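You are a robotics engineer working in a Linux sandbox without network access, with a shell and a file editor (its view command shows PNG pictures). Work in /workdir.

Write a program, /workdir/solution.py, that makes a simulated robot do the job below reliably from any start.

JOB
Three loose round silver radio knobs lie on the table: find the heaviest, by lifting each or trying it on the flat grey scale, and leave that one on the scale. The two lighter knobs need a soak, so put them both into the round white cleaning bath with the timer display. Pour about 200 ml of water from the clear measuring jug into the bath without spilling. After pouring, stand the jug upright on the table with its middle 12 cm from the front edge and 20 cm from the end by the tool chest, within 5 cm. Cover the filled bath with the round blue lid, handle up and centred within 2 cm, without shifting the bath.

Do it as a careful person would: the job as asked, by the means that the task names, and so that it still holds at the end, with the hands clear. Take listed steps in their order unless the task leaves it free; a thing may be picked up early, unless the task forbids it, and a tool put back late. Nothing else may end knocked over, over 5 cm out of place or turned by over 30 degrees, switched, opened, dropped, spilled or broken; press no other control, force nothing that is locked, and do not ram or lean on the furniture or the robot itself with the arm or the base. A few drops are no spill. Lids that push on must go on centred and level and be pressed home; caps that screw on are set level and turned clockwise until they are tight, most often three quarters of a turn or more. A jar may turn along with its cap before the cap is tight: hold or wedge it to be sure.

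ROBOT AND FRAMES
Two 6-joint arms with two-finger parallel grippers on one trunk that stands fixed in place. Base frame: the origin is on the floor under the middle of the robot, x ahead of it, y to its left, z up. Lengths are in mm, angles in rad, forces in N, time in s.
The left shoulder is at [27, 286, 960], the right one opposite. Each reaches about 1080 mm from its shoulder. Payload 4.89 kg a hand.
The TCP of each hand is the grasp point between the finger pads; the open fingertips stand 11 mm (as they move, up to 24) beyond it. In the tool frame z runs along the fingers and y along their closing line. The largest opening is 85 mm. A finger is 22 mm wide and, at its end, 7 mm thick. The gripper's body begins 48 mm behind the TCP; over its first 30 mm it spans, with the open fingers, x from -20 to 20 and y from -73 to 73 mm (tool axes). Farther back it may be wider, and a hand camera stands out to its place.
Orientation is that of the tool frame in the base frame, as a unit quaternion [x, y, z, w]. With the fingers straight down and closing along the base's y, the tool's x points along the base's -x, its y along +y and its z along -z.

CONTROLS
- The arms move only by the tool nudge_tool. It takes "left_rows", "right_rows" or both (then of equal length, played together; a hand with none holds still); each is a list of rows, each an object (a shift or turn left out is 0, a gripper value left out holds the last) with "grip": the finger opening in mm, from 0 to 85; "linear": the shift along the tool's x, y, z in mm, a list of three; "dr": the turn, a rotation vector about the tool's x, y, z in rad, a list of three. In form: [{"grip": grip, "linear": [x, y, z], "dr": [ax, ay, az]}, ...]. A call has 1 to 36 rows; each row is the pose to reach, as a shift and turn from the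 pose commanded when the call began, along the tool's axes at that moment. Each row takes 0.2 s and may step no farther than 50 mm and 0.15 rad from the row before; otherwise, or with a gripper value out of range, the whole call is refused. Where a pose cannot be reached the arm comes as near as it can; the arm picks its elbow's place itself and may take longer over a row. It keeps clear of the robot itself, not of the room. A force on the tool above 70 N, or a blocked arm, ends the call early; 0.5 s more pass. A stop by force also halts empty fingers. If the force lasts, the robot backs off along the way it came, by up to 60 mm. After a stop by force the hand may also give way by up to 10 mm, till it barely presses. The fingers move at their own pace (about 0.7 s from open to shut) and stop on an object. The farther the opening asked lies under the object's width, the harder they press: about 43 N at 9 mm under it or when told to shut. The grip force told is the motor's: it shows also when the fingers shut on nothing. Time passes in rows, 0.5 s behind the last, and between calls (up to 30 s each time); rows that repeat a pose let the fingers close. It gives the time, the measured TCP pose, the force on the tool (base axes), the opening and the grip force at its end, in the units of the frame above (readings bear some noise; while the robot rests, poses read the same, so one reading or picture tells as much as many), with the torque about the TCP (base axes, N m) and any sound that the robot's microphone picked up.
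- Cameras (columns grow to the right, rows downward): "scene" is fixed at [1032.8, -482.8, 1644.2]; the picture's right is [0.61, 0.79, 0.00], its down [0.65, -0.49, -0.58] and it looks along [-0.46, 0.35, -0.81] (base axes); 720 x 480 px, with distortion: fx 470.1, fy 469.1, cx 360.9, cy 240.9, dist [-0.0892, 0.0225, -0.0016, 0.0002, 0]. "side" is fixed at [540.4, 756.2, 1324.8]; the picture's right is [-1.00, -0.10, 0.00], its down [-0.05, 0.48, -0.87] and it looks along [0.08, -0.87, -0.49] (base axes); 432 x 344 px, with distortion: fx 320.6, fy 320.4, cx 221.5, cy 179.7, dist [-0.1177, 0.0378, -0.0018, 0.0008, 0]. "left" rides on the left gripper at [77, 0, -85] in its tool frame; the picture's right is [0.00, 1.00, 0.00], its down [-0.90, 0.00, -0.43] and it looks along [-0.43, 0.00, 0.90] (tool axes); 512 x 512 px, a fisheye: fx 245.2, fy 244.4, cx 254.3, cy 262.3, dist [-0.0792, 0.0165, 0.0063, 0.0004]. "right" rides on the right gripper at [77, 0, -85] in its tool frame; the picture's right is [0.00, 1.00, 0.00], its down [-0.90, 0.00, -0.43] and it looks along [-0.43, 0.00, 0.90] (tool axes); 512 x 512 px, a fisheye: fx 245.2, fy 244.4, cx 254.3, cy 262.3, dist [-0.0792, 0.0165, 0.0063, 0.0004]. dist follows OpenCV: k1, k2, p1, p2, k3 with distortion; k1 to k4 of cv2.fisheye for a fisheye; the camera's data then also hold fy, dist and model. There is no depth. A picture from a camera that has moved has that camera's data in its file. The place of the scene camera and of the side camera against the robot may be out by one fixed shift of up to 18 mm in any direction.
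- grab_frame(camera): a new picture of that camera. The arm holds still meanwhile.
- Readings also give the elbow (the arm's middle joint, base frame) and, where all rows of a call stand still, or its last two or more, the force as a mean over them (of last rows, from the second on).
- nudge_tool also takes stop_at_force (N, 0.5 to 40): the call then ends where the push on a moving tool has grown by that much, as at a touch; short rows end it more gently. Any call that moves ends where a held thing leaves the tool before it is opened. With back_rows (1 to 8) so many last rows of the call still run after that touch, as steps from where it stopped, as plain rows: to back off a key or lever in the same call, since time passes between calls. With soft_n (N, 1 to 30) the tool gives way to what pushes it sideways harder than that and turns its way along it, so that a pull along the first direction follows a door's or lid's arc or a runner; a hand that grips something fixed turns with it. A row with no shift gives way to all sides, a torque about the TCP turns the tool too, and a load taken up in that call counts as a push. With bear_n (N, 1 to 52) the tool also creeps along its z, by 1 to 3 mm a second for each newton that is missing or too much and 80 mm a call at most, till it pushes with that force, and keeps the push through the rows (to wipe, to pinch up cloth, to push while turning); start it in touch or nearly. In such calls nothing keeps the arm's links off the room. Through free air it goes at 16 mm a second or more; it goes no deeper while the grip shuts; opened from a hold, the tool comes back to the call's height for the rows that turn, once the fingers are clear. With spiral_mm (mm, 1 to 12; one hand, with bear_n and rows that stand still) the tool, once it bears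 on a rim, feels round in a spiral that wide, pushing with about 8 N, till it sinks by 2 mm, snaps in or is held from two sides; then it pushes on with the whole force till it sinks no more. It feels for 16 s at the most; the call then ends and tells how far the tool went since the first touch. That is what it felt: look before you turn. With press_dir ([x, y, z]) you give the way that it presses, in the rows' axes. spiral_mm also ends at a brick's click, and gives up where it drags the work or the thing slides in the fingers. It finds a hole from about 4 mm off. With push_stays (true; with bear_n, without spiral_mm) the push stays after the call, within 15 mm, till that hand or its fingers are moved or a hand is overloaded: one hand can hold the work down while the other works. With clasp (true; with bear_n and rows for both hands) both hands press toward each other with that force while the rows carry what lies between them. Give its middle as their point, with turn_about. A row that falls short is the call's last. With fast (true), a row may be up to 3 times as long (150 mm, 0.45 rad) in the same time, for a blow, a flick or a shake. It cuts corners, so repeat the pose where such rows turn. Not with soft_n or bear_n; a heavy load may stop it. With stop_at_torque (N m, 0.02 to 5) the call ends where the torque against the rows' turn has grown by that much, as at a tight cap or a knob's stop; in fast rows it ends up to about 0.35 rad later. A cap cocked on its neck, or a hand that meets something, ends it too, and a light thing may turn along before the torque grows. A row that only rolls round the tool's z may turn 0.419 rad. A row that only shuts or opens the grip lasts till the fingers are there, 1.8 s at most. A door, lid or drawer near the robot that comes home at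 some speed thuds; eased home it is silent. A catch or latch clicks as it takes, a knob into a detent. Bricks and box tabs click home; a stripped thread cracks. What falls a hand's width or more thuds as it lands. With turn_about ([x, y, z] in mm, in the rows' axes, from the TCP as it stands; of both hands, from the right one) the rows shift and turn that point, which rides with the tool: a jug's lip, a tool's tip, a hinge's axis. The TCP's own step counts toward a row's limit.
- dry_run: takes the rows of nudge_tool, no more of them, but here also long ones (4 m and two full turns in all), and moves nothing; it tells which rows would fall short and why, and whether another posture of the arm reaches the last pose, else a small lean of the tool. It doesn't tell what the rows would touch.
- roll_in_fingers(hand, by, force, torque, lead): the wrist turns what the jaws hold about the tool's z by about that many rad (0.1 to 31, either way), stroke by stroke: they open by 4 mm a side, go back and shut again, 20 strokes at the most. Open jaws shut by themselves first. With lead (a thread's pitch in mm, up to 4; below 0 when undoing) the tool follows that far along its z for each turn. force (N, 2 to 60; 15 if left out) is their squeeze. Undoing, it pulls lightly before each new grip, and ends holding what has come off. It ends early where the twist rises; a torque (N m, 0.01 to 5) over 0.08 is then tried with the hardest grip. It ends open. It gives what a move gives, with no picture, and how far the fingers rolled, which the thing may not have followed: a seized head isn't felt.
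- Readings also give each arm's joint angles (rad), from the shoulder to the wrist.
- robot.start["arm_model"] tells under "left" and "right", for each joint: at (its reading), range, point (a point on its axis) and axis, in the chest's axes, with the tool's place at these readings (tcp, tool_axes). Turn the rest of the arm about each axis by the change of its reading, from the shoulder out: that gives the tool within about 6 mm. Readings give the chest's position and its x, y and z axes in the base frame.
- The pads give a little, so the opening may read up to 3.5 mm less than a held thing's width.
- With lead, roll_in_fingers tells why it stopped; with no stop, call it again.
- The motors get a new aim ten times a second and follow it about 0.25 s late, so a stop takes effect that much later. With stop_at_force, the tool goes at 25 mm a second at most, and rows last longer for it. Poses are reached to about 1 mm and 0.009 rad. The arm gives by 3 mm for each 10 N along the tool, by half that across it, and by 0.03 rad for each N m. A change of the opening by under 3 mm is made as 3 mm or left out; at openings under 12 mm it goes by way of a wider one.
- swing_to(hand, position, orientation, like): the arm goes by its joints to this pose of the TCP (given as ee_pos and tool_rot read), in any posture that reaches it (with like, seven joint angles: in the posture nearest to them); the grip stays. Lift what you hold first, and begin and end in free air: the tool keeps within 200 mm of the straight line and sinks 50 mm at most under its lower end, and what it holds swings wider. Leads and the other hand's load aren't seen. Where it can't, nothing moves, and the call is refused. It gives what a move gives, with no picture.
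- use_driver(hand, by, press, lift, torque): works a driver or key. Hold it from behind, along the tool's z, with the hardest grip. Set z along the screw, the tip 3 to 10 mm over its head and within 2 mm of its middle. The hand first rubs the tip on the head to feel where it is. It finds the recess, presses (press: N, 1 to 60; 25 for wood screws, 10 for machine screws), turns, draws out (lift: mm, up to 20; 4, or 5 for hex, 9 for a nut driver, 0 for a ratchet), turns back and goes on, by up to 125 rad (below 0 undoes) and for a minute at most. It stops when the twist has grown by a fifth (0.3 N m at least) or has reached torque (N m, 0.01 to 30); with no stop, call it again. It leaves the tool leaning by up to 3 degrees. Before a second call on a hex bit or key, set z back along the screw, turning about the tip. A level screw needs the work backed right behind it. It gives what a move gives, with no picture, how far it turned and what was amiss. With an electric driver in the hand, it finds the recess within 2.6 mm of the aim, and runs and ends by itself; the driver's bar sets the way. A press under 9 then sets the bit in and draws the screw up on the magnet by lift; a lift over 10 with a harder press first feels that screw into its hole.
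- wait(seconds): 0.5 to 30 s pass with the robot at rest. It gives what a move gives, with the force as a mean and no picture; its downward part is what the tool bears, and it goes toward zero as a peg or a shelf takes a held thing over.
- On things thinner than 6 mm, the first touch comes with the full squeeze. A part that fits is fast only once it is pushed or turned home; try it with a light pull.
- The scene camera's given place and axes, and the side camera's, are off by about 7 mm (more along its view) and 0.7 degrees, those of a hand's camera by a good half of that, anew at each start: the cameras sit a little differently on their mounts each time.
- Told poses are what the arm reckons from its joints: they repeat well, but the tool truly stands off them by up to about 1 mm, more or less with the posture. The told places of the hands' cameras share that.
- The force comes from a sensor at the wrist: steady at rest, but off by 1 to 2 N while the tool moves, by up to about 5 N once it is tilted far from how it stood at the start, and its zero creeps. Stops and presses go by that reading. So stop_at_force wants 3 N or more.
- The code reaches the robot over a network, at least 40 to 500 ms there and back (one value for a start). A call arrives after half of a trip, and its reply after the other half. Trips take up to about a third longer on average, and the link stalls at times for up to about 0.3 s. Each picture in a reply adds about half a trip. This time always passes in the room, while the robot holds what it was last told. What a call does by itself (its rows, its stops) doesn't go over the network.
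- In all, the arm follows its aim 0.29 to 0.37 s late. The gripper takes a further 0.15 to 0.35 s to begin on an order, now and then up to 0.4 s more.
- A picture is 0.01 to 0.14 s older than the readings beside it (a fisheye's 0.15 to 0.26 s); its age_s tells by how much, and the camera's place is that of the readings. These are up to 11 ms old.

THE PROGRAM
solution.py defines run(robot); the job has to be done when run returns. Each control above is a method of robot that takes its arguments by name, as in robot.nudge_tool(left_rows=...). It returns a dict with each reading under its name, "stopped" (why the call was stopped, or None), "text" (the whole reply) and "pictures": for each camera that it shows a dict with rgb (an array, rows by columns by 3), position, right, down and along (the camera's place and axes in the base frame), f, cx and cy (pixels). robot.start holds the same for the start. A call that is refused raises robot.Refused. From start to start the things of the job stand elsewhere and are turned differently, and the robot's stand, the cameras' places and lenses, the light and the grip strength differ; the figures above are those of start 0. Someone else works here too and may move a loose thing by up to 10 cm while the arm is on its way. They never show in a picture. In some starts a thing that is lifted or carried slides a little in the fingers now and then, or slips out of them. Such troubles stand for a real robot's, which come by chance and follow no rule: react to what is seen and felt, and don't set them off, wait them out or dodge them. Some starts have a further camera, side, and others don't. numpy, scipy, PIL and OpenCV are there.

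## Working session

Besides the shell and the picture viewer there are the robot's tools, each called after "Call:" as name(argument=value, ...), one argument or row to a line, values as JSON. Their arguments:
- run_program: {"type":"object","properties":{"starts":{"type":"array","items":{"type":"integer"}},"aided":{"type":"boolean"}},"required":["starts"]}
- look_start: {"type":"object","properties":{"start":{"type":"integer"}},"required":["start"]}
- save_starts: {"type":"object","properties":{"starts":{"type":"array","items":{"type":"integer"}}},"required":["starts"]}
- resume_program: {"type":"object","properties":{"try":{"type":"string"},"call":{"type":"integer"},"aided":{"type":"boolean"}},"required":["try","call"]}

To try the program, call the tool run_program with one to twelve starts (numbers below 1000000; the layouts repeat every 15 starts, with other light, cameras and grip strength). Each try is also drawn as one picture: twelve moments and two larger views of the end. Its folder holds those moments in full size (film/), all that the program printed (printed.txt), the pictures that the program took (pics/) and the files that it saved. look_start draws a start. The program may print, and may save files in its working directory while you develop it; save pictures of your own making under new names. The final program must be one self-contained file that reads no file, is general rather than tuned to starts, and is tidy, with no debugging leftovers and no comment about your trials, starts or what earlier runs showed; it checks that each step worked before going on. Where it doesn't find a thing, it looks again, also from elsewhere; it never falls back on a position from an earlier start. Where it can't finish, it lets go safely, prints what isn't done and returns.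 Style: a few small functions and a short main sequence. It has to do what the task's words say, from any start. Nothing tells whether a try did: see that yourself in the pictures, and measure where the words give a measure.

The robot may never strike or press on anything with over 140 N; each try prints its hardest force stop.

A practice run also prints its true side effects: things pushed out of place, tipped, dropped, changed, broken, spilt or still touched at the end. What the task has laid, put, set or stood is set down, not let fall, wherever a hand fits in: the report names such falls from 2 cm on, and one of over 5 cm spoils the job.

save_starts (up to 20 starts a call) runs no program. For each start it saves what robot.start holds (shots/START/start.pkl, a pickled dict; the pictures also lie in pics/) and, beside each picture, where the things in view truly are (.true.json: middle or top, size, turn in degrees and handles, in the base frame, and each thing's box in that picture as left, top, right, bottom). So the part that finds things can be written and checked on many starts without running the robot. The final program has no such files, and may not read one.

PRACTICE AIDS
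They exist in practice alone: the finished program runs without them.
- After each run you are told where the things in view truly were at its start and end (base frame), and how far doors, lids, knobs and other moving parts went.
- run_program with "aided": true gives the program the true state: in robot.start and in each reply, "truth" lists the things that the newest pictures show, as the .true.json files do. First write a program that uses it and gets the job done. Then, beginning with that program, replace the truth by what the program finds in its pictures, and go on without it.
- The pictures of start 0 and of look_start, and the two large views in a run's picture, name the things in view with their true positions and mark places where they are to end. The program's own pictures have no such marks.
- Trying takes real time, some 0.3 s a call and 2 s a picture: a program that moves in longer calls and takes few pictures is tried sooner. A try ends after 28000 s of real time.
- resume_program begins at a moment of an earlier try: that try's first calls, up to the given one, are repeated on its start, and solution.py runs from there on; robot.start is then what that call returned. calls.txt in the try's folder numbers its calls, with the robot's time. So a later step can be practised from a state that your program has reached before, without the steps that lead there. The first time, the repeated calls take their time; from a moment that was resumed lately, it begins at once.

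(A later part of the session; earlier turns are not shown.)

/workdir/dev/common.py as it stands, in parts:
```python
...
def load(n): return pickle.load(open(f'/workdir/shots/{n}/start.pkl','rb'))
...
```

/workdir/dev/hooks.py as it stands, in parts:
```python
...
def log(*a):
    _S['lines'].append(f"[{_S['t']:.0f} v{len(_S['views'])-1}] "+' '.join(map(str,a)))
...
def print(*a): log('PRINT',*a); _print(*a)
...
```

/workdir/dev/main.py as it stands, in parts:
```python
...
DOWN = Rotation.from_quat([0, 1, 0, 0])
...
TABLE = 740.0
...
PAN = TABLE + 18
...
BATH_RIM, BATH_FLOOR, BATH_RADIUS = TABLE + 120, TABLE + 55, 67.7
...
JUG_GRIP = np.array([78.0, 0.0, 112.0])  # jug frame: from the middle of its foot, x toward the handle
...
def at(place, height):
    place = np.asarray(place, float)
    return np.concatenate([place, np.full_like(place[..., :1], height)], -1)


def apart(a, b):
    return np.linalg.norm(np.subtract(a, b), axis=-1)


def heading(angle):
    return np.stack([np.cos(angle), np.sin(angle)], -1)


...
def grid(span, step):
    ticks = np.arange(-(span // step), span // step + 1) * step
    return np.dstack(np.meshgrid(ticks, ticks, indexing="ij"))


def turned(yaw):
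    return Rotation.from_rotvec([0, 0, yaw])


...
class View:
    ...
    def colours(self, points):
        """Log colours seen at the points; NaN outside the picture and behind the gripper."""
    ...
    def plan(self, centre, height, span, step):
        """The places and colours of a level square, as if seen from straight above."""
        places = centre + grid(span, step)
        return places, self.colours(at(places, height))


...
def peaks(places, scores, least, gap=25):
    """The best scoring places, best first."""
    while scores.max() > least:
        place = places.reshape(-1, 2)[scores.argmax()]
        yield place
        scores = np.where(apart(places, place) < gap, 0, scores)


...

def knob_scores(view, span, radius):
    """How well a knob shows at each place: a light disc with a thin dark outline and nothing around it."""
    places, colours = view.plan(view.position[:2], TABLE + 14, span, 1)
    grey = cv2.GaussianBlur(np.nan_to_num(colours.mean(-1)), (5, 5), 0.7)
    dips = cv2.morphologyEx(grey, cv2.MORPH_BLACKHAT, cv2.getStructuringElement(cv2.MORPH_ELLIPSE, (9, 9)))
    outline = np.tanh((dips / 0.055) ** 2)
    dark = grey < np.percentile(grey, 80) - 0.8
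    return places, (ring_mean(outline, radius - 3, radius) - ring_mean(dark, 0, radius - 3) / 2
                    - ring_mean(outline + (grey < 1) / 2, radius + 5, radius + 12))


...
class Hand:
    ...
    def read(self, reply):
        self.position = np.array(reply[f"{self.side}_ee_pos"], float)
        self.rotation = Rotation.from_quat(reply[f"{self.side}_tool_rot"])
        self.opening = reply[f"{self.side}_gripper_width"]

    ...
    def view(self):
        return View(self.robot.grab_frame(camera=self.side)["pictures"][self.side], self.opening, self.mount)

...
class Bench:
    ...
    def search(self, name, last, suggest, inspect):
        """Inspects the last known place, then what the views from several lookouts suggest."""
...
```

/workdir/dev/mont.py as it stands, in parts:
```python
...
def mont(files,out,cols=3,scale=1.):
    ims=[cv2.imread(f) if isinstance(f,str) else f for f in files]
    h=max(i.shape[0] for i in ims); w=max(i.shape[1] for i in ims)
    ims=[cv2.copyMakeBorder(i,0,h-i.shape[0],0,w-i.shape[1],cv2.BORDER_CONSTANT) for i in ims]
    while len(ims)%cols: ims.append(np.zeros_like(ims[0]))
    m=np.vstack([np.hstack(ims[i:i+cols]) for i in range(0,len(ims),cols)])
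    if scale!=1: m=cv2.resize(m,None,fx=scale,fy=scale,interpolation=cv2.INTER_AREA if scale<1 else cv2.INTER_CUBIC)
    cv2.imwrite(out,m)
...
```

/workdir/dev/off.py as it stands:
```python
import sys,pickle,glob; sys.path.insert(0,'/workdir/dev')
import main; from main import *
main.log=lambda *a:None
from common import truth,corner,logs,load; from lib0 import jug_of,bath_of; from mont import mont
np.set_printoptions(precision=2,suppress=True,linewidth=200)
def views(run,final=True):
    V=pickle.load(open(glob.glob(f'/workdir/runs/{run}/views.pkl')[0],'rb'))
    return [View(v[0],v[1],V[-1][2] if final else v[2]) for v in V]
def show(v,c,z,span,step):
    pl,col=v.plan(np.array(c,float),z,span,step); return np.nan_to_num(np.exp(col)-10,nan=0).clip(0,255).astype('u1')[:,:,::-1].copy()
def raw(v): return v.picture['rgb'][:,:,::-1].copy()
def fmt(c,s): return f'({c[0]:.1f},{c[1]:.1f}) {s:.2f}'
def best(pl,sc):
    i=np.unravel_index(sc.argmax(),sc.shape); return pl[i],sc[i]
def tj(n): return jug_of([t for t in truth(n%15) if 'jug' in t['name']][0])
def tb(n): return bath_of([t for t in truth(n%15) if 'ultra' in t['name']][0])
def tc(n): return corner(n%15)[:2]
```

```bash
cd /workdir/dev && cat > t2.py <<'E'
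from off import *
V=views('008_start4')
mont([raw(V[i]) for i in (51,52,53,63,64,65)],'m.png',3,1)
E
python3 t2.py; cd ..; for n in 10 12 14 15; do echo == $n; grep -E "\] (held|near|final|back|PRINT.*ml)" runs/008_start$n/log.txt | sed -e "s/ f \[.*tq \[[^]]*\]//" -e "s/'water jug', //" | cut -c1-150 | head -28; done
```

```text
== 10
[321 v48] held [ 412.1 -200.9  851.8] tilt 0.41 w 49.6 gf 31.0 [([415.0, -262.0, 813.0], 0)]
[330 v49] near [ 803.7 -157.4  997.6] tilt 0.62 w 49.3 gf 30.5 [([745.0, -172.0, 957.0], 1)]
[350 v50] final 61.6 keep 223 [ 974.4 -116.2 1013.5] tilt 61.86 w 49.3 gf 30.6 [([982.0, -114.0, 941.0], 63)]
[358 v51] back [ 804.1 -156.1  997.9] tilt 0.16 w 49.3 gf 29.9 [([745.0, -170.0, 957.0], 1)]
[376 v52] PRINT 177 ml poured
[412 v60] held [ 566.  -148.2  852. ] tilt 0.65 w 49.3 gf 31.4 [([506.0, -162.0, 813.0], 0)]
[420 v61] near [ 803.9 -156.2  996.5] tilt 0.16 w 49.3 gf 31.3 [([745.0, -170.0, 957.0], 1)]
[439 v62] final 61.6 keep 223 [ 974.4 -115.6 1013. ] tilt 61.97 w 49.3 gf 31.2 [([981.0, -114.0, 941.0], 63)]
[448 v63] back [ 803.9 -155.7  997.9] tilt 0.16 w 49.3 gf 31.1 [([744.0, -169.0, 958.0], 1)]
[466 v64] PRINT 184 ml poured
== 12
[306 v51] held [ 411.3 -158.8  852.8] tilt 0.32 w 49.8 gf 36.9 [([393.0, -218.0, 812.0], 0)]
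[314 v52] near [ 759.5 -166.9  997. ] tilt 0.49 w 49.0 gf 35.8 [([700.0, -182.0, 956.0], 1)]
[332 v53] final 61.0 keep 235 [ 930.1 -125.6 1013.5] tilt 61.24 w 49.0 gf 35.8 [([937.0, -124.0, 940.0], 62)]
[340 v54] back [ 759.1 -167.4  997.4] tilt 0.26 w 49.0 gf 35.6 [([700.0, -182.0, 956.0], 1)]
[358 v55] PRINT 170 ml poured
[388 v63] held [ 518.7 -150.8  852.8] tilt 0.32 w 49.0 gf 36.5 [([459.0, -166.0, 812.0], 0)]
[395 v64] near [ 759.4 -166.9  996.6] tilt 0.11 w 49.0 gf 36.3 [([700.0, -181.0, 955.0], 1)]
[413 v65] final 61.0 keep 235 [ 930.5 -126.3 1012.8] tilt 61.27 w 49.0 gf 35.7 [([937.0, -124.0, 939.0], 62)]
[422 v66] back [ 759.5 -167.6  997.3] tilt 0.23 w 49.0 gf 35.9 [([700.0, -181.0, 956.0], 1)]
[439 v67] PRINT 183 ml poured
== 14
[347 v56] held [ 461.5 -367.6  852. ] tilt 0.26 w 49.5 gf 21.3 [([461.0, -306.0, 813.0], 0)]
[356 v57] near [ 795.9 -250.3  997.2] tilt 0.36 w 48.8 gf 19.7 [([736.0, -258.0, 952.0], 3)]
[375 v58] final 61.8 keep 219 [ 969.8 -229.4 1014.3] tilt 61.78 w 48.8 gf 20.1 [([981.0, -229.0, 940.0], 64)]
[383 v59] back [ 795.8 -249.7  997.3] tilt 0.16 w 48.8 gf 19.3 [([736.0, -257.0, 952.0], 3)]
[402 v61] PRINT 202 ml poured
== 15
[361 v54] held [ 472.6 -342.2  853.1] tilt 0.16 w 49.7 gf 28.3 [([469.0, -281.0, 813.0], 0)]
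[371 v55] near [ 832.1 -166.5  998.4] tilt 0.62 w 48.9 gf 27.1 [([773.0, -179.0, 956.0], 2)]
[393 v56] final 65.9 keep 147 [ 995.5 -131.5 1015.7] tilt 65.77 w 48.9 gf 26.0 [([1018.0, -128.0, 941.0], 70)]
[402 v57] back [ 831.3 -165.8  997.4] tilt 0.32 w 48.4 gf 25.7 [([773.0, -179.0, 942.0], 4)]
[422 v59] PRINT 213 ml poured
```

View /workdir/dev/m.png

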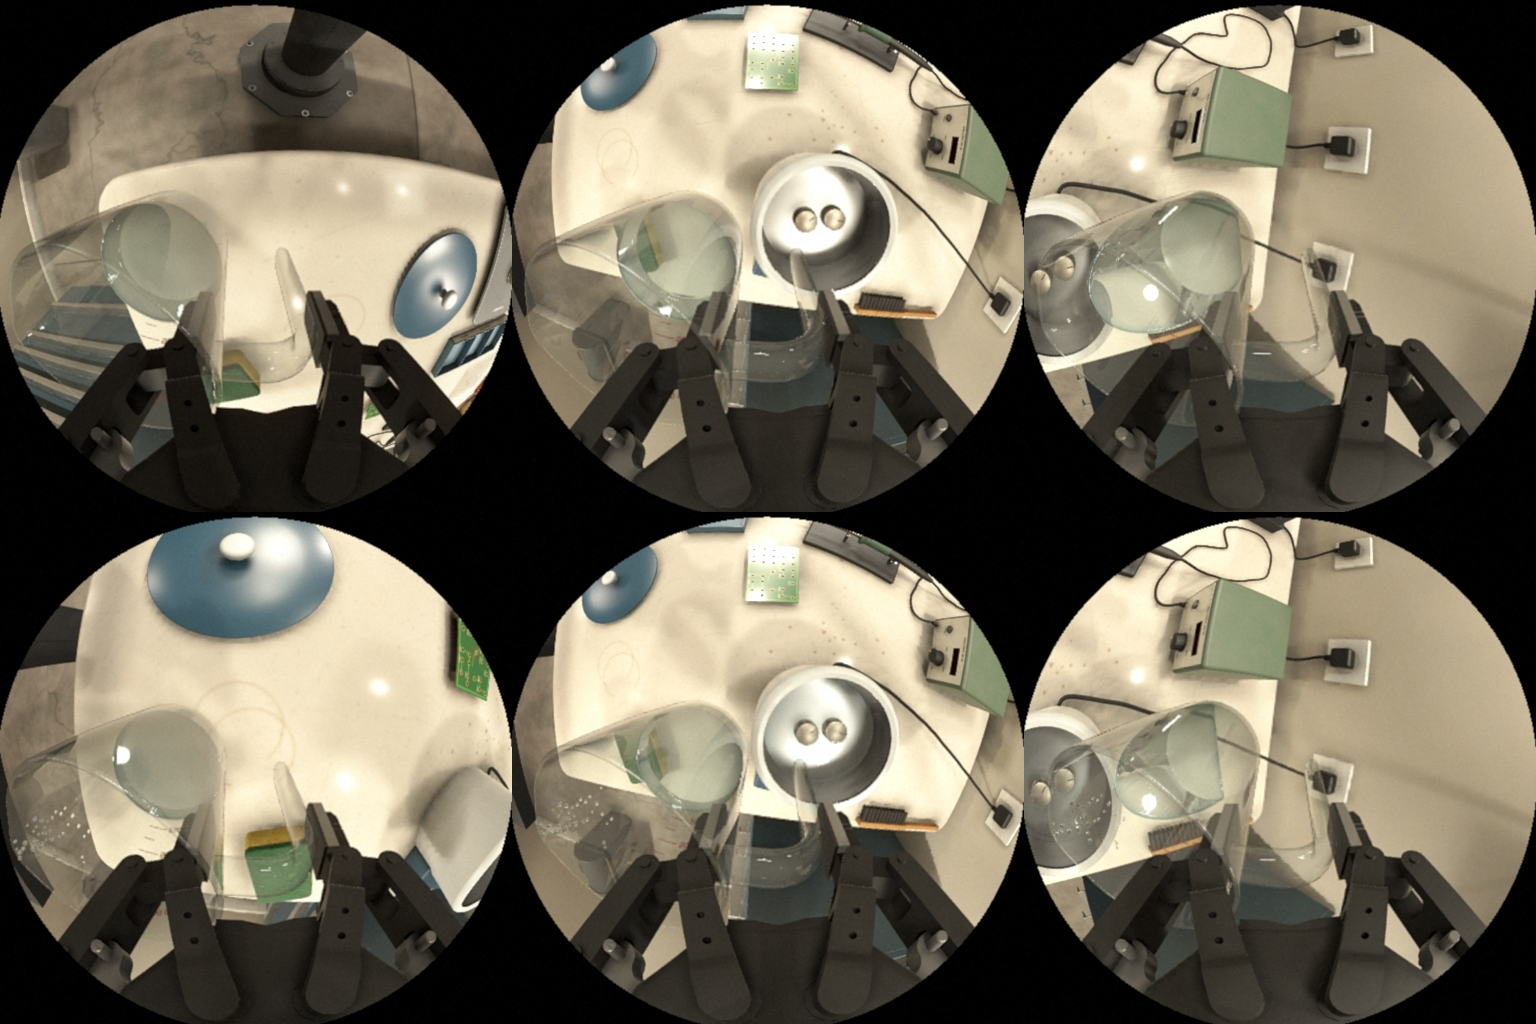

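```bash
cd /workdir/dev && cat >> off.py <<'E'
import re,ast
def notes(run,tags):
    out=[]
    for l in open(f'/workdir/runs/{run}/log.txt'):
        m=re.match(r'\[(\d+) v(\d+)\] (\w+) ',l)
        if m and m[3] in tags and ' tilt ' in l:
            t=ast.literal_eval(l[l.rindex('[(') :]) if '[(' in l else None
            out.append((m[3],int(m[2]),t and np.array(t[0][1]),t and t[0][2]))
    return out
def tviews(run):
    R=pickle.load(open(f'/workdir/runs/{run}/views.pkl','rb')); V=views(run)
    for v,r in zip(V,R): v.tcp=r[4]; v.rot=Rotation.from_quat(r[5]); v.t=r[3]
    return V
E
cat > t2.py <<'E'
from off import *
ims=[]
for n in (1,17,4,6,10,12,14,15):
    run=f'008_start{n}'; V=tviews(run)
    for tag,i,c,t in notes(run,['ready'])[:2]:
        v=V[i]
        s=np.sign(v.rot.apply([0,1,0])[2]) # handle side in tool y
        g=grid(80,0.5); P=np.dstack([g[...,0],s*(g[...,1]-78),np.full(g.shape[:2],110)])
        col=v.colours(v.tcp+v.rot.apply(P.reshape(-1,3)).reshape(P.shape))
        im=np.nan_to_num(np.exp(col)-10).clip(0,255).astype('u1')[:,:,::-1].copy()
        for a in range(0,360,15): cv2.circle(im,(int(160+100*np.cos(np.radians(a))),int(160+100*np.sin(np.radians(a)))),1,(0,0,255),-1)
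        cv2.putText(im,f'{n} {t} {s:.0f}',(3,15),0,.5,(0,0,255)); ims.append(im)
mont(ims,'m.png',5,1)
E
python3 t2.py
```

```text
(no output)
```

View /workdir/dev/m.png

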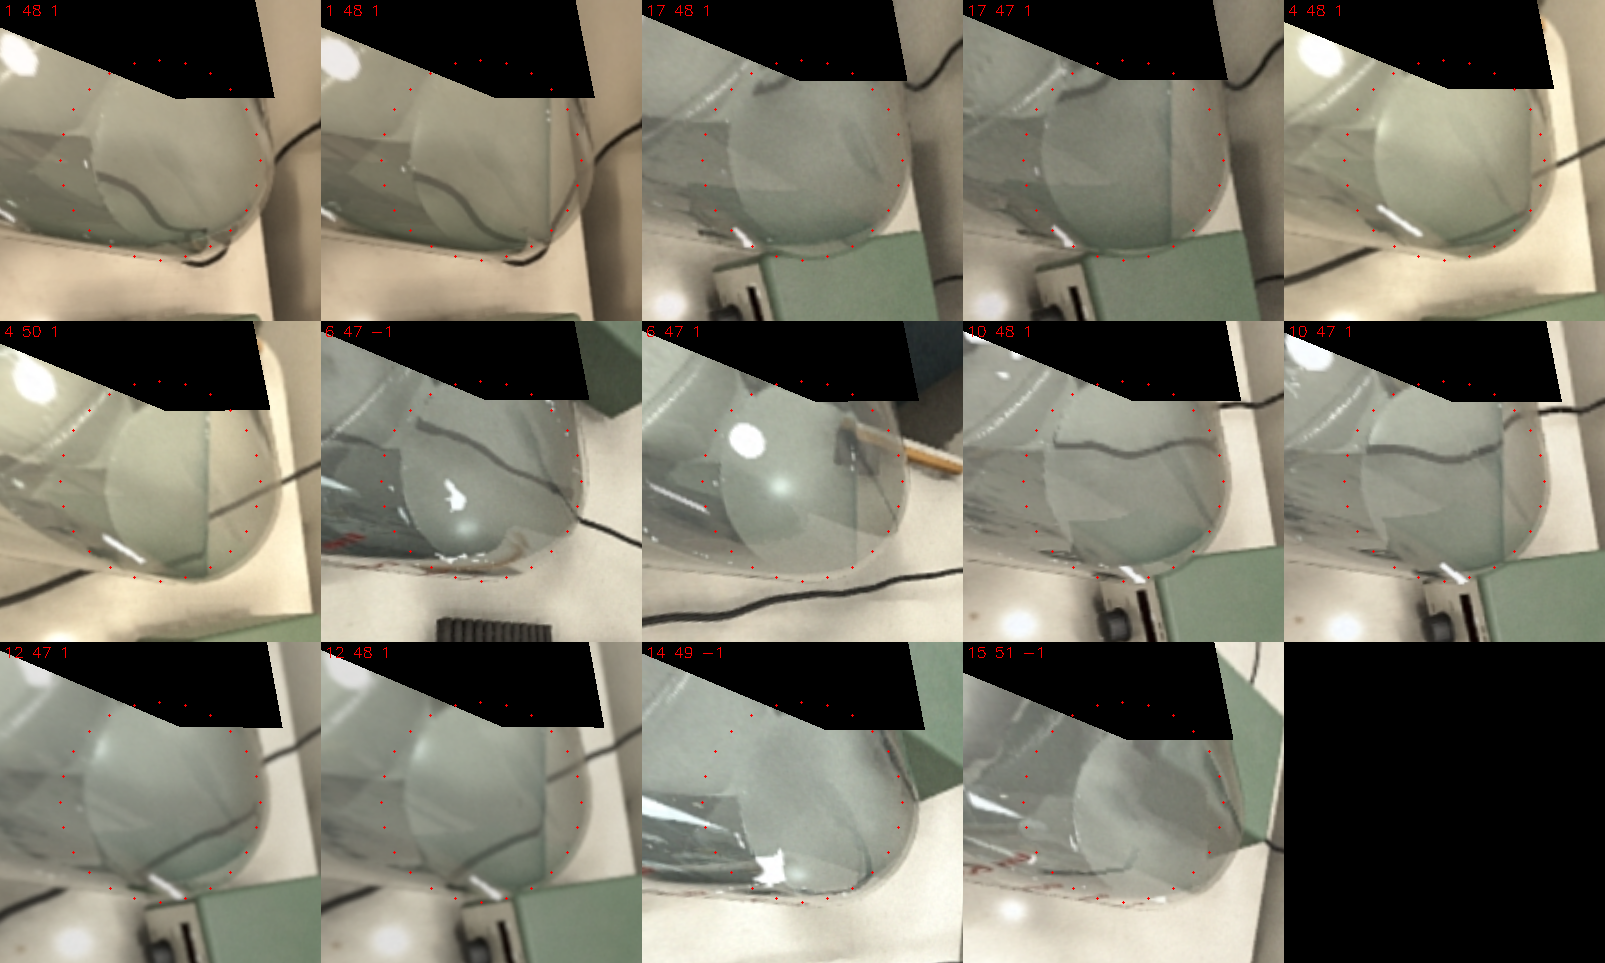

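```bash
cd /workdir/dev && cat > t3.py <<'E'
from off import *
def foot_shift(view, position, jug):
    """scores over shifts of the foot's outline"""
    camera = jug.inv().apply(view.position - position) + JUG_GRIP
    ways = heading(np.arctan2(camera[1], camera[0]) + np.radians(np.arange(-64, 64, 2)))
    radii = np.arange(28, 72, .25)
    pts = at(ways[:, None] * radii[:, None], 0) - JUG_GRIP
    grey = view.colours(position + pts @ jug.as_matrix().T).mean(-1)
    slope = np.nan_to_num(np.gradient(cv2.GaussianBlur(grey, (7, 3), 1.5), axis=1))
    edge = np.tanh(abs(slope) / 0.008)
    shifts = grid(16, .25)
    along = shifts @ ways.T
    r = along + np.sqrt(R0 ** 2 - apart(shifts, 0)[..., None] ** 2 + along ** 2)
    idx = np.round((r - 28) * 4).astype(int)
    k = np.arange(len(ways))
    outside = cv2.blur(edge, (9, 1))
    sc = (edge[k, idx] - .7*outside[k, idx + 12]).mean(-1)
    s, v = best(shifts, sc)
    return s * [1, np.sign(camera[1])], v, edge
R0=50.3
if __name__=='__main__':
  ims=[]
  for n in (1,17,4,6,10,12,14,15):
    run=f'008_start{n}'; V=tviews(run); N=notes(run,['held','near','ready','back'])
    for k in range(0,min(8,len(N)),4):
        s=np.sign(V[N[k+2][1]].rot.apply([0,1,0])[2]); hold=turned(-s*np.pi/2)*DOWN
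        line=f'{n:2d} '
        for tag,i,c,t in N[k:k+4]:
            v=V[i]; sh,sc,e=foot_shift(v,v.tcp,v.rot*hold.inv())
            line+=f'| {tag} {t} dz{c[2]-v.tcp[2]:.0f} {fmt(sh,sc)} '
            ims.append(cv2.cvtColor(np.uint8(e*255),cv2.COLOR_GRAY2BGR))
        print(line)
  mont(ims,'m.png',8,1)
E
python3 t3.py
```

```text
Traceback (most recent call last):
  File "/workdir/dev/t3.py", line 29, in <module>
    v=V[i]; sh,sc,e=foot_shift(v,v.tcp,v.rot*hold.inv())
                    ~~~~~~~~~~^^^^^^^^^^^^^^^^^^^^^^^^^^
  File "/workdir/dev/t3.py", line 17, in foot_shift
    sc = (edge[k, idx] - .7*outside[k, idx + 12]).mean(-1)
          ~~~~^^^^^^^^
IndexError: index 176 is out of bounds for axis 1 with size 176
```

View /workdir/dev/m.png

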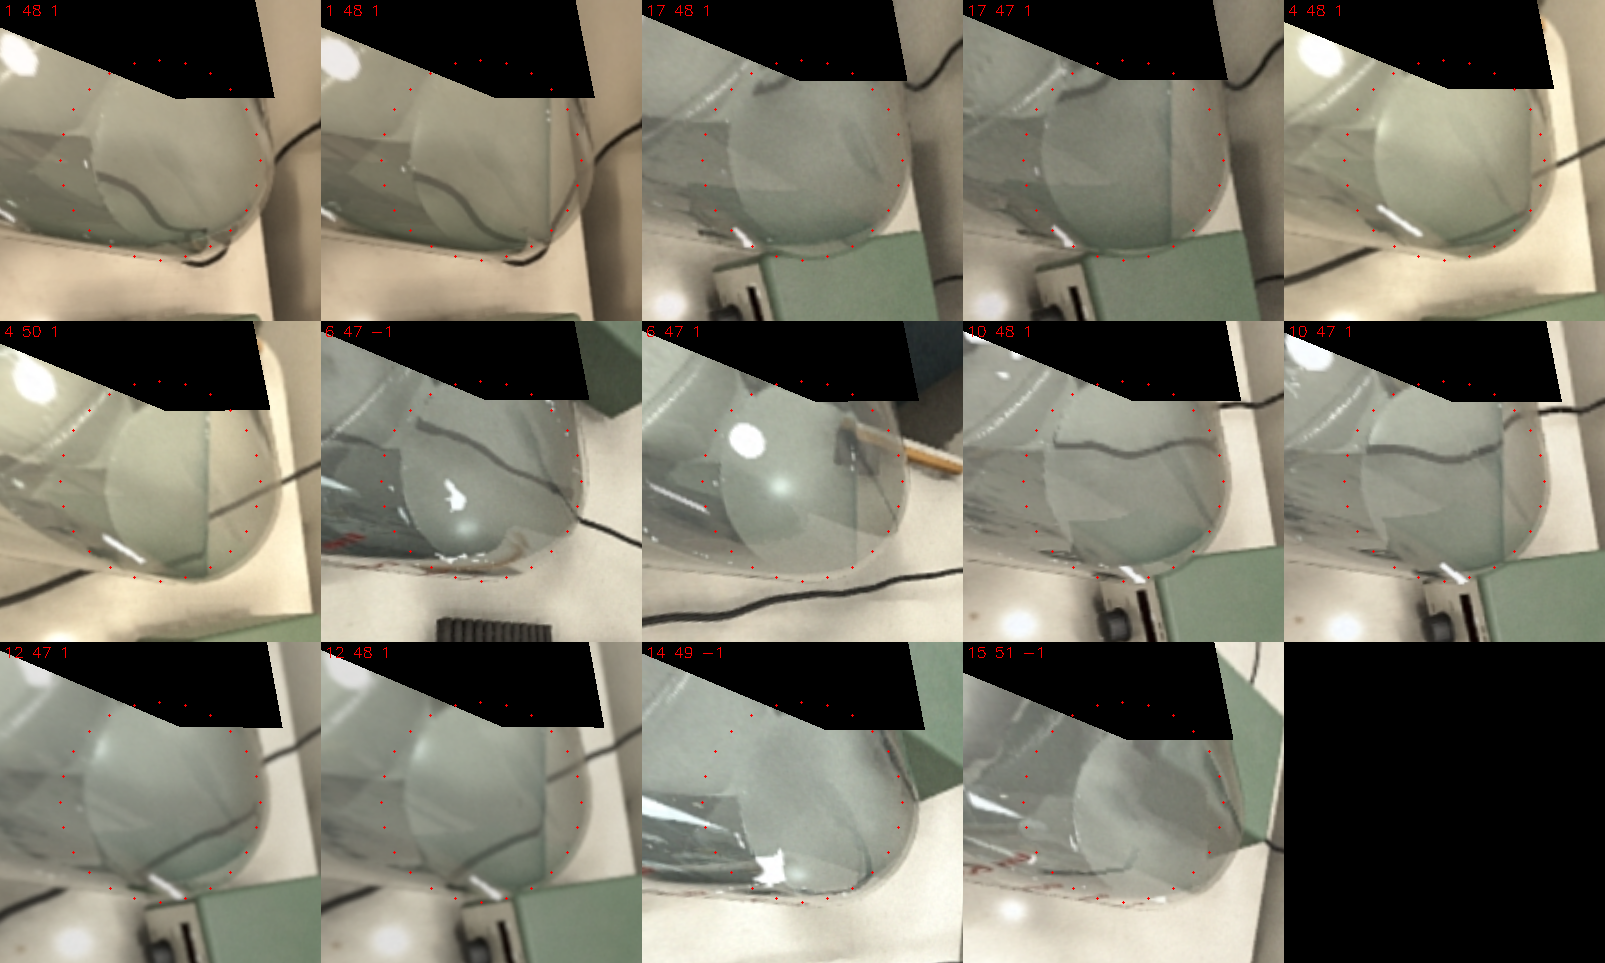

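```bash
cd /workdir/dev && sed -i 's/np.arange(28, 72, .25)/np.arange(24, 80, .25)/; s/(r - 28)/(r - 24)/' t3.py && python3 t3.py
```

```text
 1 | held 0 dz-40 (4.5,-0.2) 0.65 | near 1 dz-42 (6.5,-0.2) 0.57 | ready 48 dz-73 (7.0,1.0) 0.63 | back 2 dz-42 (6.8,-0.5) 0.62 
 1 | held 0 dz-41 (1.5,0.2) 0.65 | near 1 dz-42 (6.5,-0.2) 0.60 | ready 48 dz-73 (6.5,1.0) 0.63 | back 1 dz-42 (6.8,-0.2) 0.63 
17 | held 0 dz-41 (1.5,0.5) 0.65 | near 2 dz-42 (4.0,-3.0) 0.53 | ready 48 dz-73 (5.0,-0.2) 0.71 | back 2 dz-43 (3.8,-3.0) 0.49 
17 | held 0 dz-40 (0.0,-0.5) 0.59 | near 1 dz-40 (2.2,-3.8) 0.48 | ready 47 dz-72 (3.8,-1.2) 0.67 | back 1 dz-42 (2.2,-3.5) 0.49 
 4 | held 0 dz-40 (2.8,-0.2) 0.58 | near 2 dz-43 (4.8,0.5) 0.70 | ready 48 dz-73 (6.0,0.2) 0.78 | back 2 dz-43 (5.0,0.8) 0.70 
 4 | held 1 dz-39 (0.5,-0.8) 0.58 | near 4 dz-50 (9.5,2.2) 0.62 | ready 50 dz-77 (10.5,1.5) 0.73 | back 4 dz-50 (8.0,2.2) 0.58 
 6 | held 0 dz-40 (2.5,1.2) 0.83 | near 1 dz-41 (3.0,-0.5) 0.70 | ready 47 dz-72 (3.8,-2.0) 0.63 | back 1 dz-42 (2.8,-0.5) 0.70 
 6 | held 0 dz-39 (1.2,0.8) 0.64 | near 1 dz-40 (-6.8,-6.8) 0.58 | ready 47 dz-72 (3.5,-0.2) 0.60 | back 1 dz-41 (2.0,0.5) 0.57 
10 | held 0 dz-39 (-10.8,-14.0) 0.53 | near 1 dz-41 (3.5,1.5) 0.65 | ready 48 dz-72 (4.2,0.5) 0.73 | back 1 dz-41 (3.2,1.5) 0.62 
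10 | held 0 dz-39 (1.0,0.8) 0.61 | near 1 dz-40 (1.2,1.0) 0.62 | ready 47 dz-72 (3.0,0.8) 0.75 | back 1 dz-40 (2.8,0.5) 0.63 
12 | held 0 dz-41 (1.5,-4.2) 0.44 | near 1 dz-41 (3.5,-2.2) 0.72 | ready 47 dz-72 (4.0,1.5) 0.59 | back 1 dz-41 (2.5,-1.2) 0.71 
12 | held 0 dz-41 (-7.5,-9.8) 0.54 | near 1 dz-42 (2.2,-1.2) 0.71 | ready 48 dz-72 (4.8,0.0) 0.65 | back 1 dz-41 (3.8,-1.0) 0.73 
14 | held 0 dz-39 (2.5,-0.2) 0.82 | near 3 dz-45 (8.2,1.2) 0.56 | ready 49 dz-75 (8.2,2.5) 0.70 | back 3 dz-45 (8.2,1.0) 0.63 
15 | held 0 dz-40 (2.8,0.8) 0.84 | near 2 dz-42 (3.5,2.5) 0.60 | ready 51 dz-78 (10.8,3.8) 0.67 | back 4 dz-55 (10.0,5.0) 0.59 
```

View /workdir/dev/m.png

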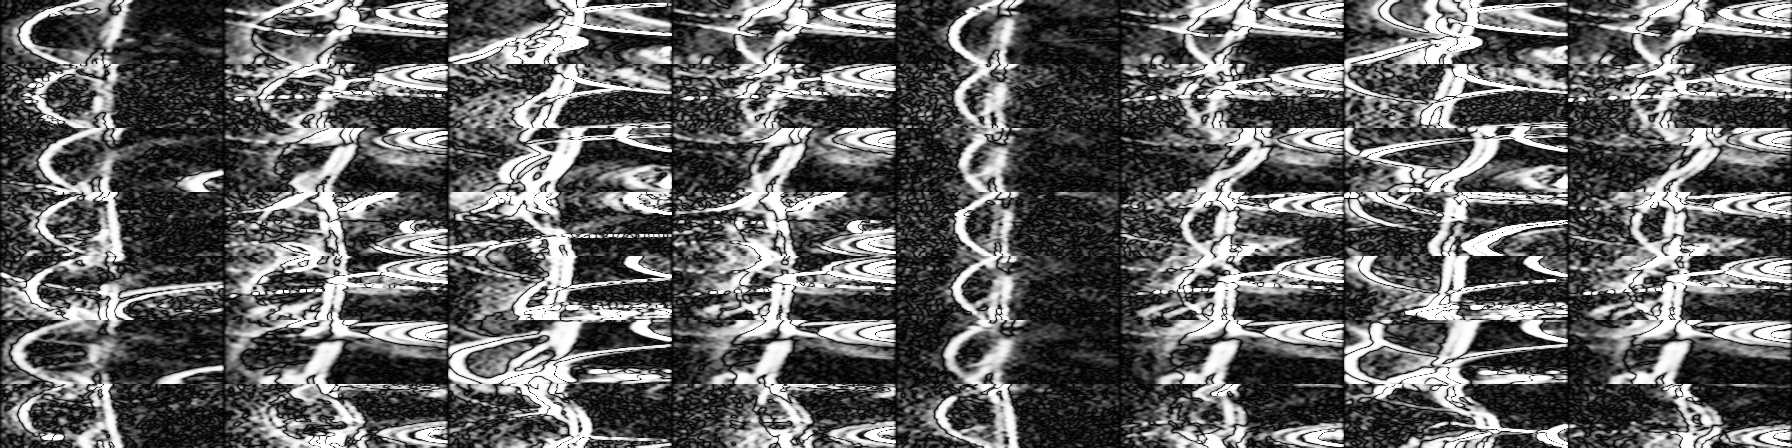

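```bash
cd /workdir; for n in 1 4 6 10 12 14 15; do echo == $n; grep -A9 -E "\] lid held" runs/008_start$n/log.txt | grep -v -E "STOP.*force on the tool|done|end" | sed -e "s/ gf .*tq \[[^]]*\]//" -e "s/'bath lid', //" -e "s/'ultrasonic bath', //"| cut -c1-230 | head -5; grep -A1 "lid down" runs/008_start$n/log.txt | sed -e "s/ gf .*tq \[[^]]*\]//" -e "s/'bath lid', //"; done; grep -h SOUND runs/008*/log.txt
```

```text
== 1
[605 v82] lid held [501.6  29.2 783.3] tilt 8.56 w 25.2 [([500.0, 29.0, 756.0], 0)]
[613 v82] lid over [ 942.5 -185.6  945.1] tilt 8.56 w 25.2 [([940.0, -186.0, 918.0], 0)]
[618 v82] lid touch [ 943.5 -185.1  898.1] tilt 8.56 w 25.2 [([941.0, -186.0, 871.0], 0)]
[635 v82] lid spiral [ 944.9 -186.2  898.1] tilt 8.51 w 25.2 [([943.0, -187.0, 871.0], 0)]
[635 v82] time: 635.3
[637 v82] lid down [ 944.7 -186.1  898.1] tilt 8.49 w 44.8 [([943.0, -187.0, 871.0], 0)]
[645 v83] lid [ 943.7 -186.2] 855.3 0.96 0.53
== 4
[486 v70] lid held [523.7  21.8 783.5] tilt 0.36 w 25.6 [([523.0, 22.0, 756.0], 0)]
[494 v70] lid over [ 874.  -183.1  944.6] tilt 0.36 w 25.6 [([874.0, -183.0, 917.0], 0)]
[499 v70] lid touch [ 873.8 -183.9  898.4] tilt 0.26 w 25.6 [([873.0, -184.0, 871.0], 0)]
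[516 v70] lid spiral [ 875.3 -187.9  898. ] tilt 0.16 w 25.6 [([875.0, -188.0, 871.0], 0)]
[516 v70] time: 515.8
[518 v70] lid down [ 875.3 -188.   898. ] tilt 0.16 w 45.2 [([875.0, -188.0, 871.0], 0)]
[525 v71] lid [ 875.5 -188.1] 855.5 0.95 0.53
== 6
[419 v67] lid held [499.2  -3.3 782.4] tilt 0.26 w 25.5 [([501.0, -3.0, 756.0], 0)]
[426 v67] lid over [ 768.9 -303.7  944.7] tilt 0.26 w 25.5 [([770.0, -304.0, 919.0], 0)]
[430 v67] lid touch [ 770.2 -302.6  898.3] tilt 0.16 w 25.5 [([771.0, -303.0, 872.0], 0)]
[435 v67] STOP stopped in row 3 (right hand): it sank and bears again, or is held from two sides; the com [769.2, -304.5, 897.5] [-0.1, 0.6, 1.4]
[435 v67] lid spiral [ 769.2 -304.5  897.5] tilt 0.32 w 25.5 [([771.0, -304.0, 871.0], 0)]
[437 v67] lid down [ 769.2 -304.5  897.4] tilt 0.32 w 45.2 [([771.0, -305.0, 871.0], 0)]
[441 v68] lid [ 769.3 -304.2] 855.4 0.88 0.48
== 10
[491 v66] lid held [478.9  19.9 783.5] tilt 0.41 w 25.5 [([480.0, 20.0, 756.0], 0)]
[499 v66] lid over [ 864.5 -142.3  944.1] tilt 0.41 w 25.5 [([865.0, -142.0, 917.0], 0)]
[504 v66] lid touch [ 864.7 -141.5  898.6] tilt 0.41 w 25.5 [([866.0, -141.0, 871.0], 0)]
[509 v66] STOP stopped in row 3 (right hand): it sank and bears again, or is held from two sides; the com [863.6, -144.7, 898.5] [0.7, 0.1, -0.4]
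[509 v66] lid spiral [ 863.6 -144.7  898.5] tilt 0.41 w 25.5 [([865.0, -144.0, 871.0], 0)]
[511 v66] lid down [ 863.5 -144.6  898.5] tilt 0.41 w 45.2 [([865.0, -144.0, 871.0], 0)]
[519 v67] lid [ 863.  -143.7] 855.5 0.94 0.5
== 12
[459 v69] lid held [430.5  17.9 783.7] tilt 0.36 w 25.5 [([431.0, 18.0, 756.0], 0)]
[466 v69] lid over [ 819.3 -152.1  945.6] tilt 0.34 w 25.5 [([819.0, -152.0, 918.0], 0)]
[471 v69] lid touch [ 819.6 -153.   902.2] tilt 0.11 w 25.5 [([820.0, -153.0, 875.0], 1)]
[482 v69] STOP stopped in row 3 (right hand): it sank and bears again, or is held from two sides; the com [819.3, -150.8, 898.2] [0.4, -1.2, 2.2]
[482 v69] lid spiral [ 819.3 -150.8  898.2] tilt 1.38 w 25.1 [([819.0, -150.0, 871.0], 0)]
[484 v69] lid down [ 819.2 -151.1  898.2] tilt 1.38 w 44.8 [([819.0, -151.0, 871.0], 0)]
[488 v70] lid [ 820.4 -152.3] 855.5 0.89 0.53
== 14
[424 v63] lid held [480.9 -30.6 782.8] tilt 0.26 w 25.5 [([480.0, -30.0, 756.0], 0)]
[431 v63] lid over [ 857.1 -241.6  944.5] tilt 0.16 w 25.5 [([856.0, -242.0, 918.0], 0)]
[436 v63] lid touch [ 857.3 -241.9  898.1] tilt 0.16 w 25.5 [([857.0, -242.0, 872.0], 0)]
[442 v63] STOP stopped in row 3 (right hand): it sank and bears again, or is held from two sides; the com [855.9, -241.5, 897.8] [0.4, -0.8, 1.4]
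[442 v63] lid spiral [ 855.9 -241.5  897.8] tilt 0.41 w 25.5 [([855.0, -241.0, 871.0], 0)]
[444 v63] lid down [ 855.9 -241.6  897.8] tilt 0.41 w 45.5 [([855.0, -241.0, 871.0], 0)]
[451 v64] lid [ 856.1 -242. ] 855.3 0.95 0.48
== 15
[446 v61] lid held [477.8  29.7 783.9] tilt 0.26 w 25.5 [([478.0, 30.0, 756.0], 0)]
[454 v61] lid over [ 891.7 -152.9  944.8] tilt 0.26 w 25.5 [([892.0, -153.0, 917.0], 0)]
[459 v61] lid touch [ 891.5 -153.6  902.3] tilt 0.36 w 25.5 [([892.0, -154.0, 875.0], 2)]
[468 v61] STOP stopped in row 3 (right hand): it sank and bears again, or is held from two sides; the com [890.3, -154.2, 898.7] [1.1, -0.3, 0.0]
[468 v61] lid spiral [ 890.3 -154.2  898.7] tilt 1.34 w 25.5 [([891.0, -154.0, 871.0], 0)]
[469 v61] lid down [ 890.4 -154.   898.7] tilt 1.34 w 45.2 [([891.0, -154.0, 871.0], 0)]
[477 v62] lid [ 890.6 -154.5] 855.3 0.92 0.49
```

```bash
cd /workdir; grep -E "\] lid \[|suggest lid" runs/008_start6/log.txt; for n in 1 17 4 6 10 12 14 15; do echo == $n $(grep -E "mount|done survey" runs/008_start$n/log.txt) "None:" $(grep -c "scale None" runs/008_start$n/log.txt); grep -E "\] knob " runs/008_start$n/log.txt | head -3 | awk -F'] ' '{printf "%s ", $3}'; grep -E "\] handle " runs/008_start$n/log.txt | head -4| awk -F'] ' '{printf "%s; ", $2}'; echo;  done; sed -n '/done survey/,/done leave/p' runs/008_start14/log.txt | cut -c1-170
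```

```text
[9 v1] suggest lid (330, 330) [[111.0, 388.0]]
[11 v2] lid [421.5 -32.4] 742.9 0.93 0.69
[243 v41] lid [499.3  -3. ] 739.8 0.82 0.67
[247 v42] lid [499.4  -2.9] 739.7 0.87 0.66
[325 v54] lid [499.2  -3. ] 740.0 0.89 0.67
[408 v67] lid [499.2  -3.4] 739.6 0.88 0.66
[441 v68] lid [ 769.3 -304.2] 855.4 0.88 0.48
== 1 [29 v6] mount [-0.9 -0.9 8.6] [-0.17 0.39 -0.18] 0.5 [107 v28] done survey None: 2
[0.76 0.26] [0.82 0.21] [-0.07  0.8 ] handle 15 6.6 3.2; handle 15 7.1 3.1; handle 8 6.7 3.8; handle 8 6.9 3.9; 
== 17 [27 v6] mount [-3.6 2.7 -6.1] [ 0.1 -0.07 0.17] 0.5 [111 v32] done survey None: 5
[0.85 0.18] [0.79 0.2 ] [-0.05  0.66] handle 106 7.2 3.9; handle 106 7.1 4.1; handle 14 6.3 3.8; handle 16 6.2 3.8; 
== 4 [29 v6] mount [-2.6 1. -1.2] [ 0.03 -0.1 -0.3 ] 0.45 [102 v29] done survey None: 2
[0.81 0.25] [0.82 0.2 ] [-0.08  0.78] handle 86 7.3 3.8; handle 86 7.0 3.5; handle 11 6.5 3.4; 
== 6 [28 v6] mount [3.2 4.2 5. ] [ 0.2 0.3 -0.15] 0.49 [76 v26] done survey None: 1
[0.82 0.24] [0.82 0.19] [-0.16  0.79] handle -90 7.6 4.4; handle -90 7.6 3.9; handle 4 6.3 3.4; 
== 10 [30 v6] mount [ 3. 3.6 -5.6] [ 0.25 -0.25 -0.05] 0.53 [91 v26] done survey None: 1
[0.84 0.2 ] [0.83 0.2 ] [0.05 0.78] handle 93 8.0 3.5; handle 93 7.9 3.6; handle 13 6.5 3.6; 
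== 12 [29 v6] mount [2.3 2. 4.3] [-0.16 -0.24 0.37] 0.5 [80 v26] done survey None: 1
[0.72 0.34] [0.79 0.25] [-0.14  0.74] handle 74 5.8 3.6; handle 74 6.1 3.9; handle 15 6.0 3.6; 
== 14 [29 v6] mount [-3.3 1.7 11.8] [ 0.32 -0.24 -0.12] 0.49 [90 v28] done survey None: 1
[0.81 0.24] [0.78 0.23] [-0.1   0.75] handle -90 7.0 4.0; handle -90 6.8 3.4; 
== 15 [30 v6] mount [ 0.8 -1.8 -2.5] [-0.02 -0.17 0.16] 0.52 [107 v29] done survey None: 2
[0.79 0.16] [0.77 0.24] [-0.06  0.79] handle -86 6.9 3.6; handle -86 6.9 3.2; 
[90 v28] done survey
[93 v29] knob [ 689.4 -172.5] [0.8]
[117 v31] PRINT The 29 mm knob weighs 14 g
[136 v32] knob [ 572.4 -222.1] [0.8]
[149 v32] PRINT pick_knob: the fingers shut to 0 mm; trying again
[152 v33] knob [ 625.7 -200.2] [0.81]
[156 v34] suggest knob (300, 60) [[256.0, 215.0]]
[160 v35] knob [ 626. -200.] [0.79]
[173 v35] STOP stopped in row 5 (right hand): the held thing left the tool; the commanded pose is now the [591.7, -89.1, 819.5] [0.2, -0.5, -0.3]
[173 v35] PRINT carry_knob: the held thing slipped out; trying again
[178 v36] knob [ 618.2 -153.2] [0.58]
[180 v37] suggest knob (330, 330) [[249.0, 262.0]]
[182 v38] knob [ 619.6 -155. ] [0.8]
[204 v40] PRINT The 29 mm knob weighs 14 g
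[215 v40] STOP stopped in row 8 (right hand): the force on the tool changed by as much as was asked; the  [626.2, -200.3, 768.6] [0.4, 0.0, 1.2]
[222 v41] knob [678.7   5.3] [0.75]
[244 v43] PRINT The 41 mm knob weighs 30 g
[244 v43] done leave_heaviest_on_scale
```

View /workdir/runs/008_start15/film.png

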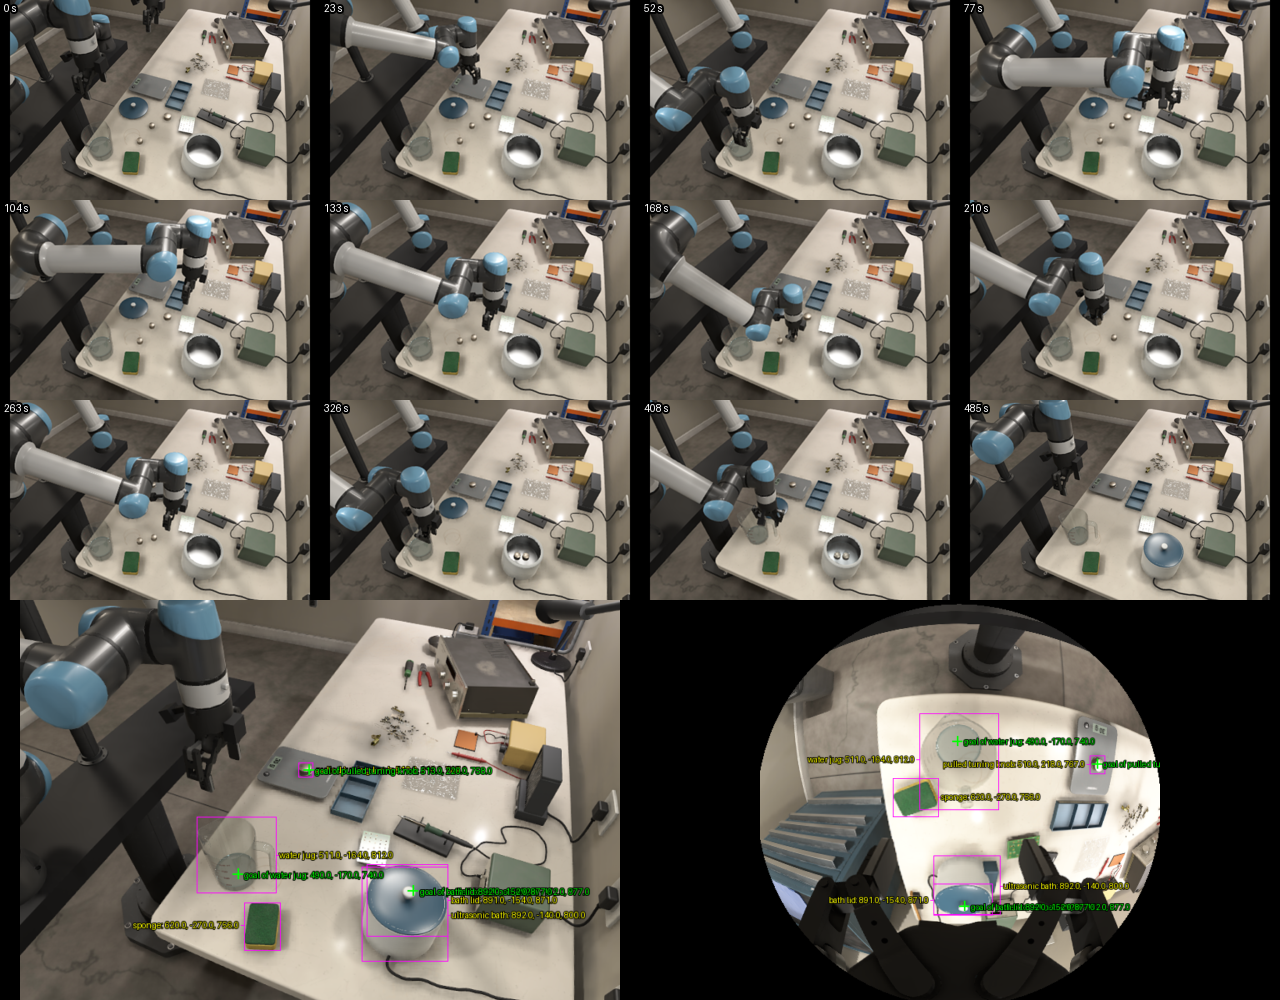

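```bash
cd /workdir/dev && python3 - <<'E'
p='main.py'; s=open(p).read()
s=s.replace('''def knob_scores(view, span, radius):
    """How well a knob shows at each place: a light disc with a thin dark outline and nothing around it."""
    places, colours = view.plan(view.position[:2], TABLE + 14, span, 1)''','''def knob_scores(view, floor, span, radius):
    """How well a knob shows at each place: a light disc with a thin dark outline and nothing around it."""
    places, colours = view.plan(view.position[:2], floor + 14, span, 1)''')
open(p,'w').write(s)
E
cat > t4.py <<'E'
from off import *
ims=[]
for run in sorted(glob.glob('/workdir/runs/008*'))+['/007_start5','/007_start13']:
    run=run.split('/')[-1]; V=views(run); L=open(f'/workdir/runs/{run}/log.txt').read()
    L=L[L.index('done soak'):]
    i=int(re.search(r'v(\d+)\] bath \[',L)[1]); v=V[i]
    pl,sc=knob_scores(v,BATH_FLOOR,80,14.5); sc[apart(pl,v.position[:2])>55]=0
    out=[f'{sc[apart(pl,p)<.5][0]:.2f}' for p in list(peaks(pl,sc,0.01))[:3]]
    ims.append(show(v,v.position[:2],BATH_FLOOR+14,75,.6))
    i=int(re.search(r'v(\d+)\] lid \[',L)[1]); v=V[i]; pan=tc(int(run.split('start')[1]))+[141,590]
    pl,sc=knob_scores(v,PAN,280,20.5); sc[apart(pl,pan)>55]=0
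    print(run,out,'pan',fmt(best(pl,sc)[0]-pan,sc.max()))
    ims.append(show(v,pan,PAN+14,75,.6))
mont(ims[::2]+ims[1::2],'m.png',5,1)
E
python3 t4.py; grep -n -i "left the tool" -r ../runs/00[2-6]*/printed.txt ../runs/00[2-6]*/calls.txt | cut -c1-200 | head
```

```text
008_start1 ['0.88', '0.74', '0.13'] pan (-0.3,0.2) 0.49
008_start10 ['0.87', '0.53', '0.20'] pan (-2.7,0.3) 0.45
008_start12 ['0.69', '0.63', '0.19'] pan (-1.7,-5.0) 0.48
008_start14 ['0.86', '0.44', '0.14'] pan (-1.5,-2.6) 0.42
008_start15 ['0.90', '0.63', '0.15'] pan (-2.4,-3.1) 0.52
008_start17 ['0.88', '0.67', '0.17'] pan (-0.0,-1.9) 0.43
008_start4 ['0.87', '0.46', '0.14'] pan (-0.3,-1.1) 0.48
008_start6 ['0.81', '0.50', '0.15'] pan (-3.1,-4.7) 0.44
007_start5 ['0.74', '0.39', '0.17'] pan (0.6,-2.6) 0.40
007_start13 ['0.75', '0.36', '0.21'] pan (0.7,-1.5) 0.41
../runs/006_start0/printed.txt:27:stopped in row 10 (right hand): the held thing left the tool; the commanded pose is now the measured one
```

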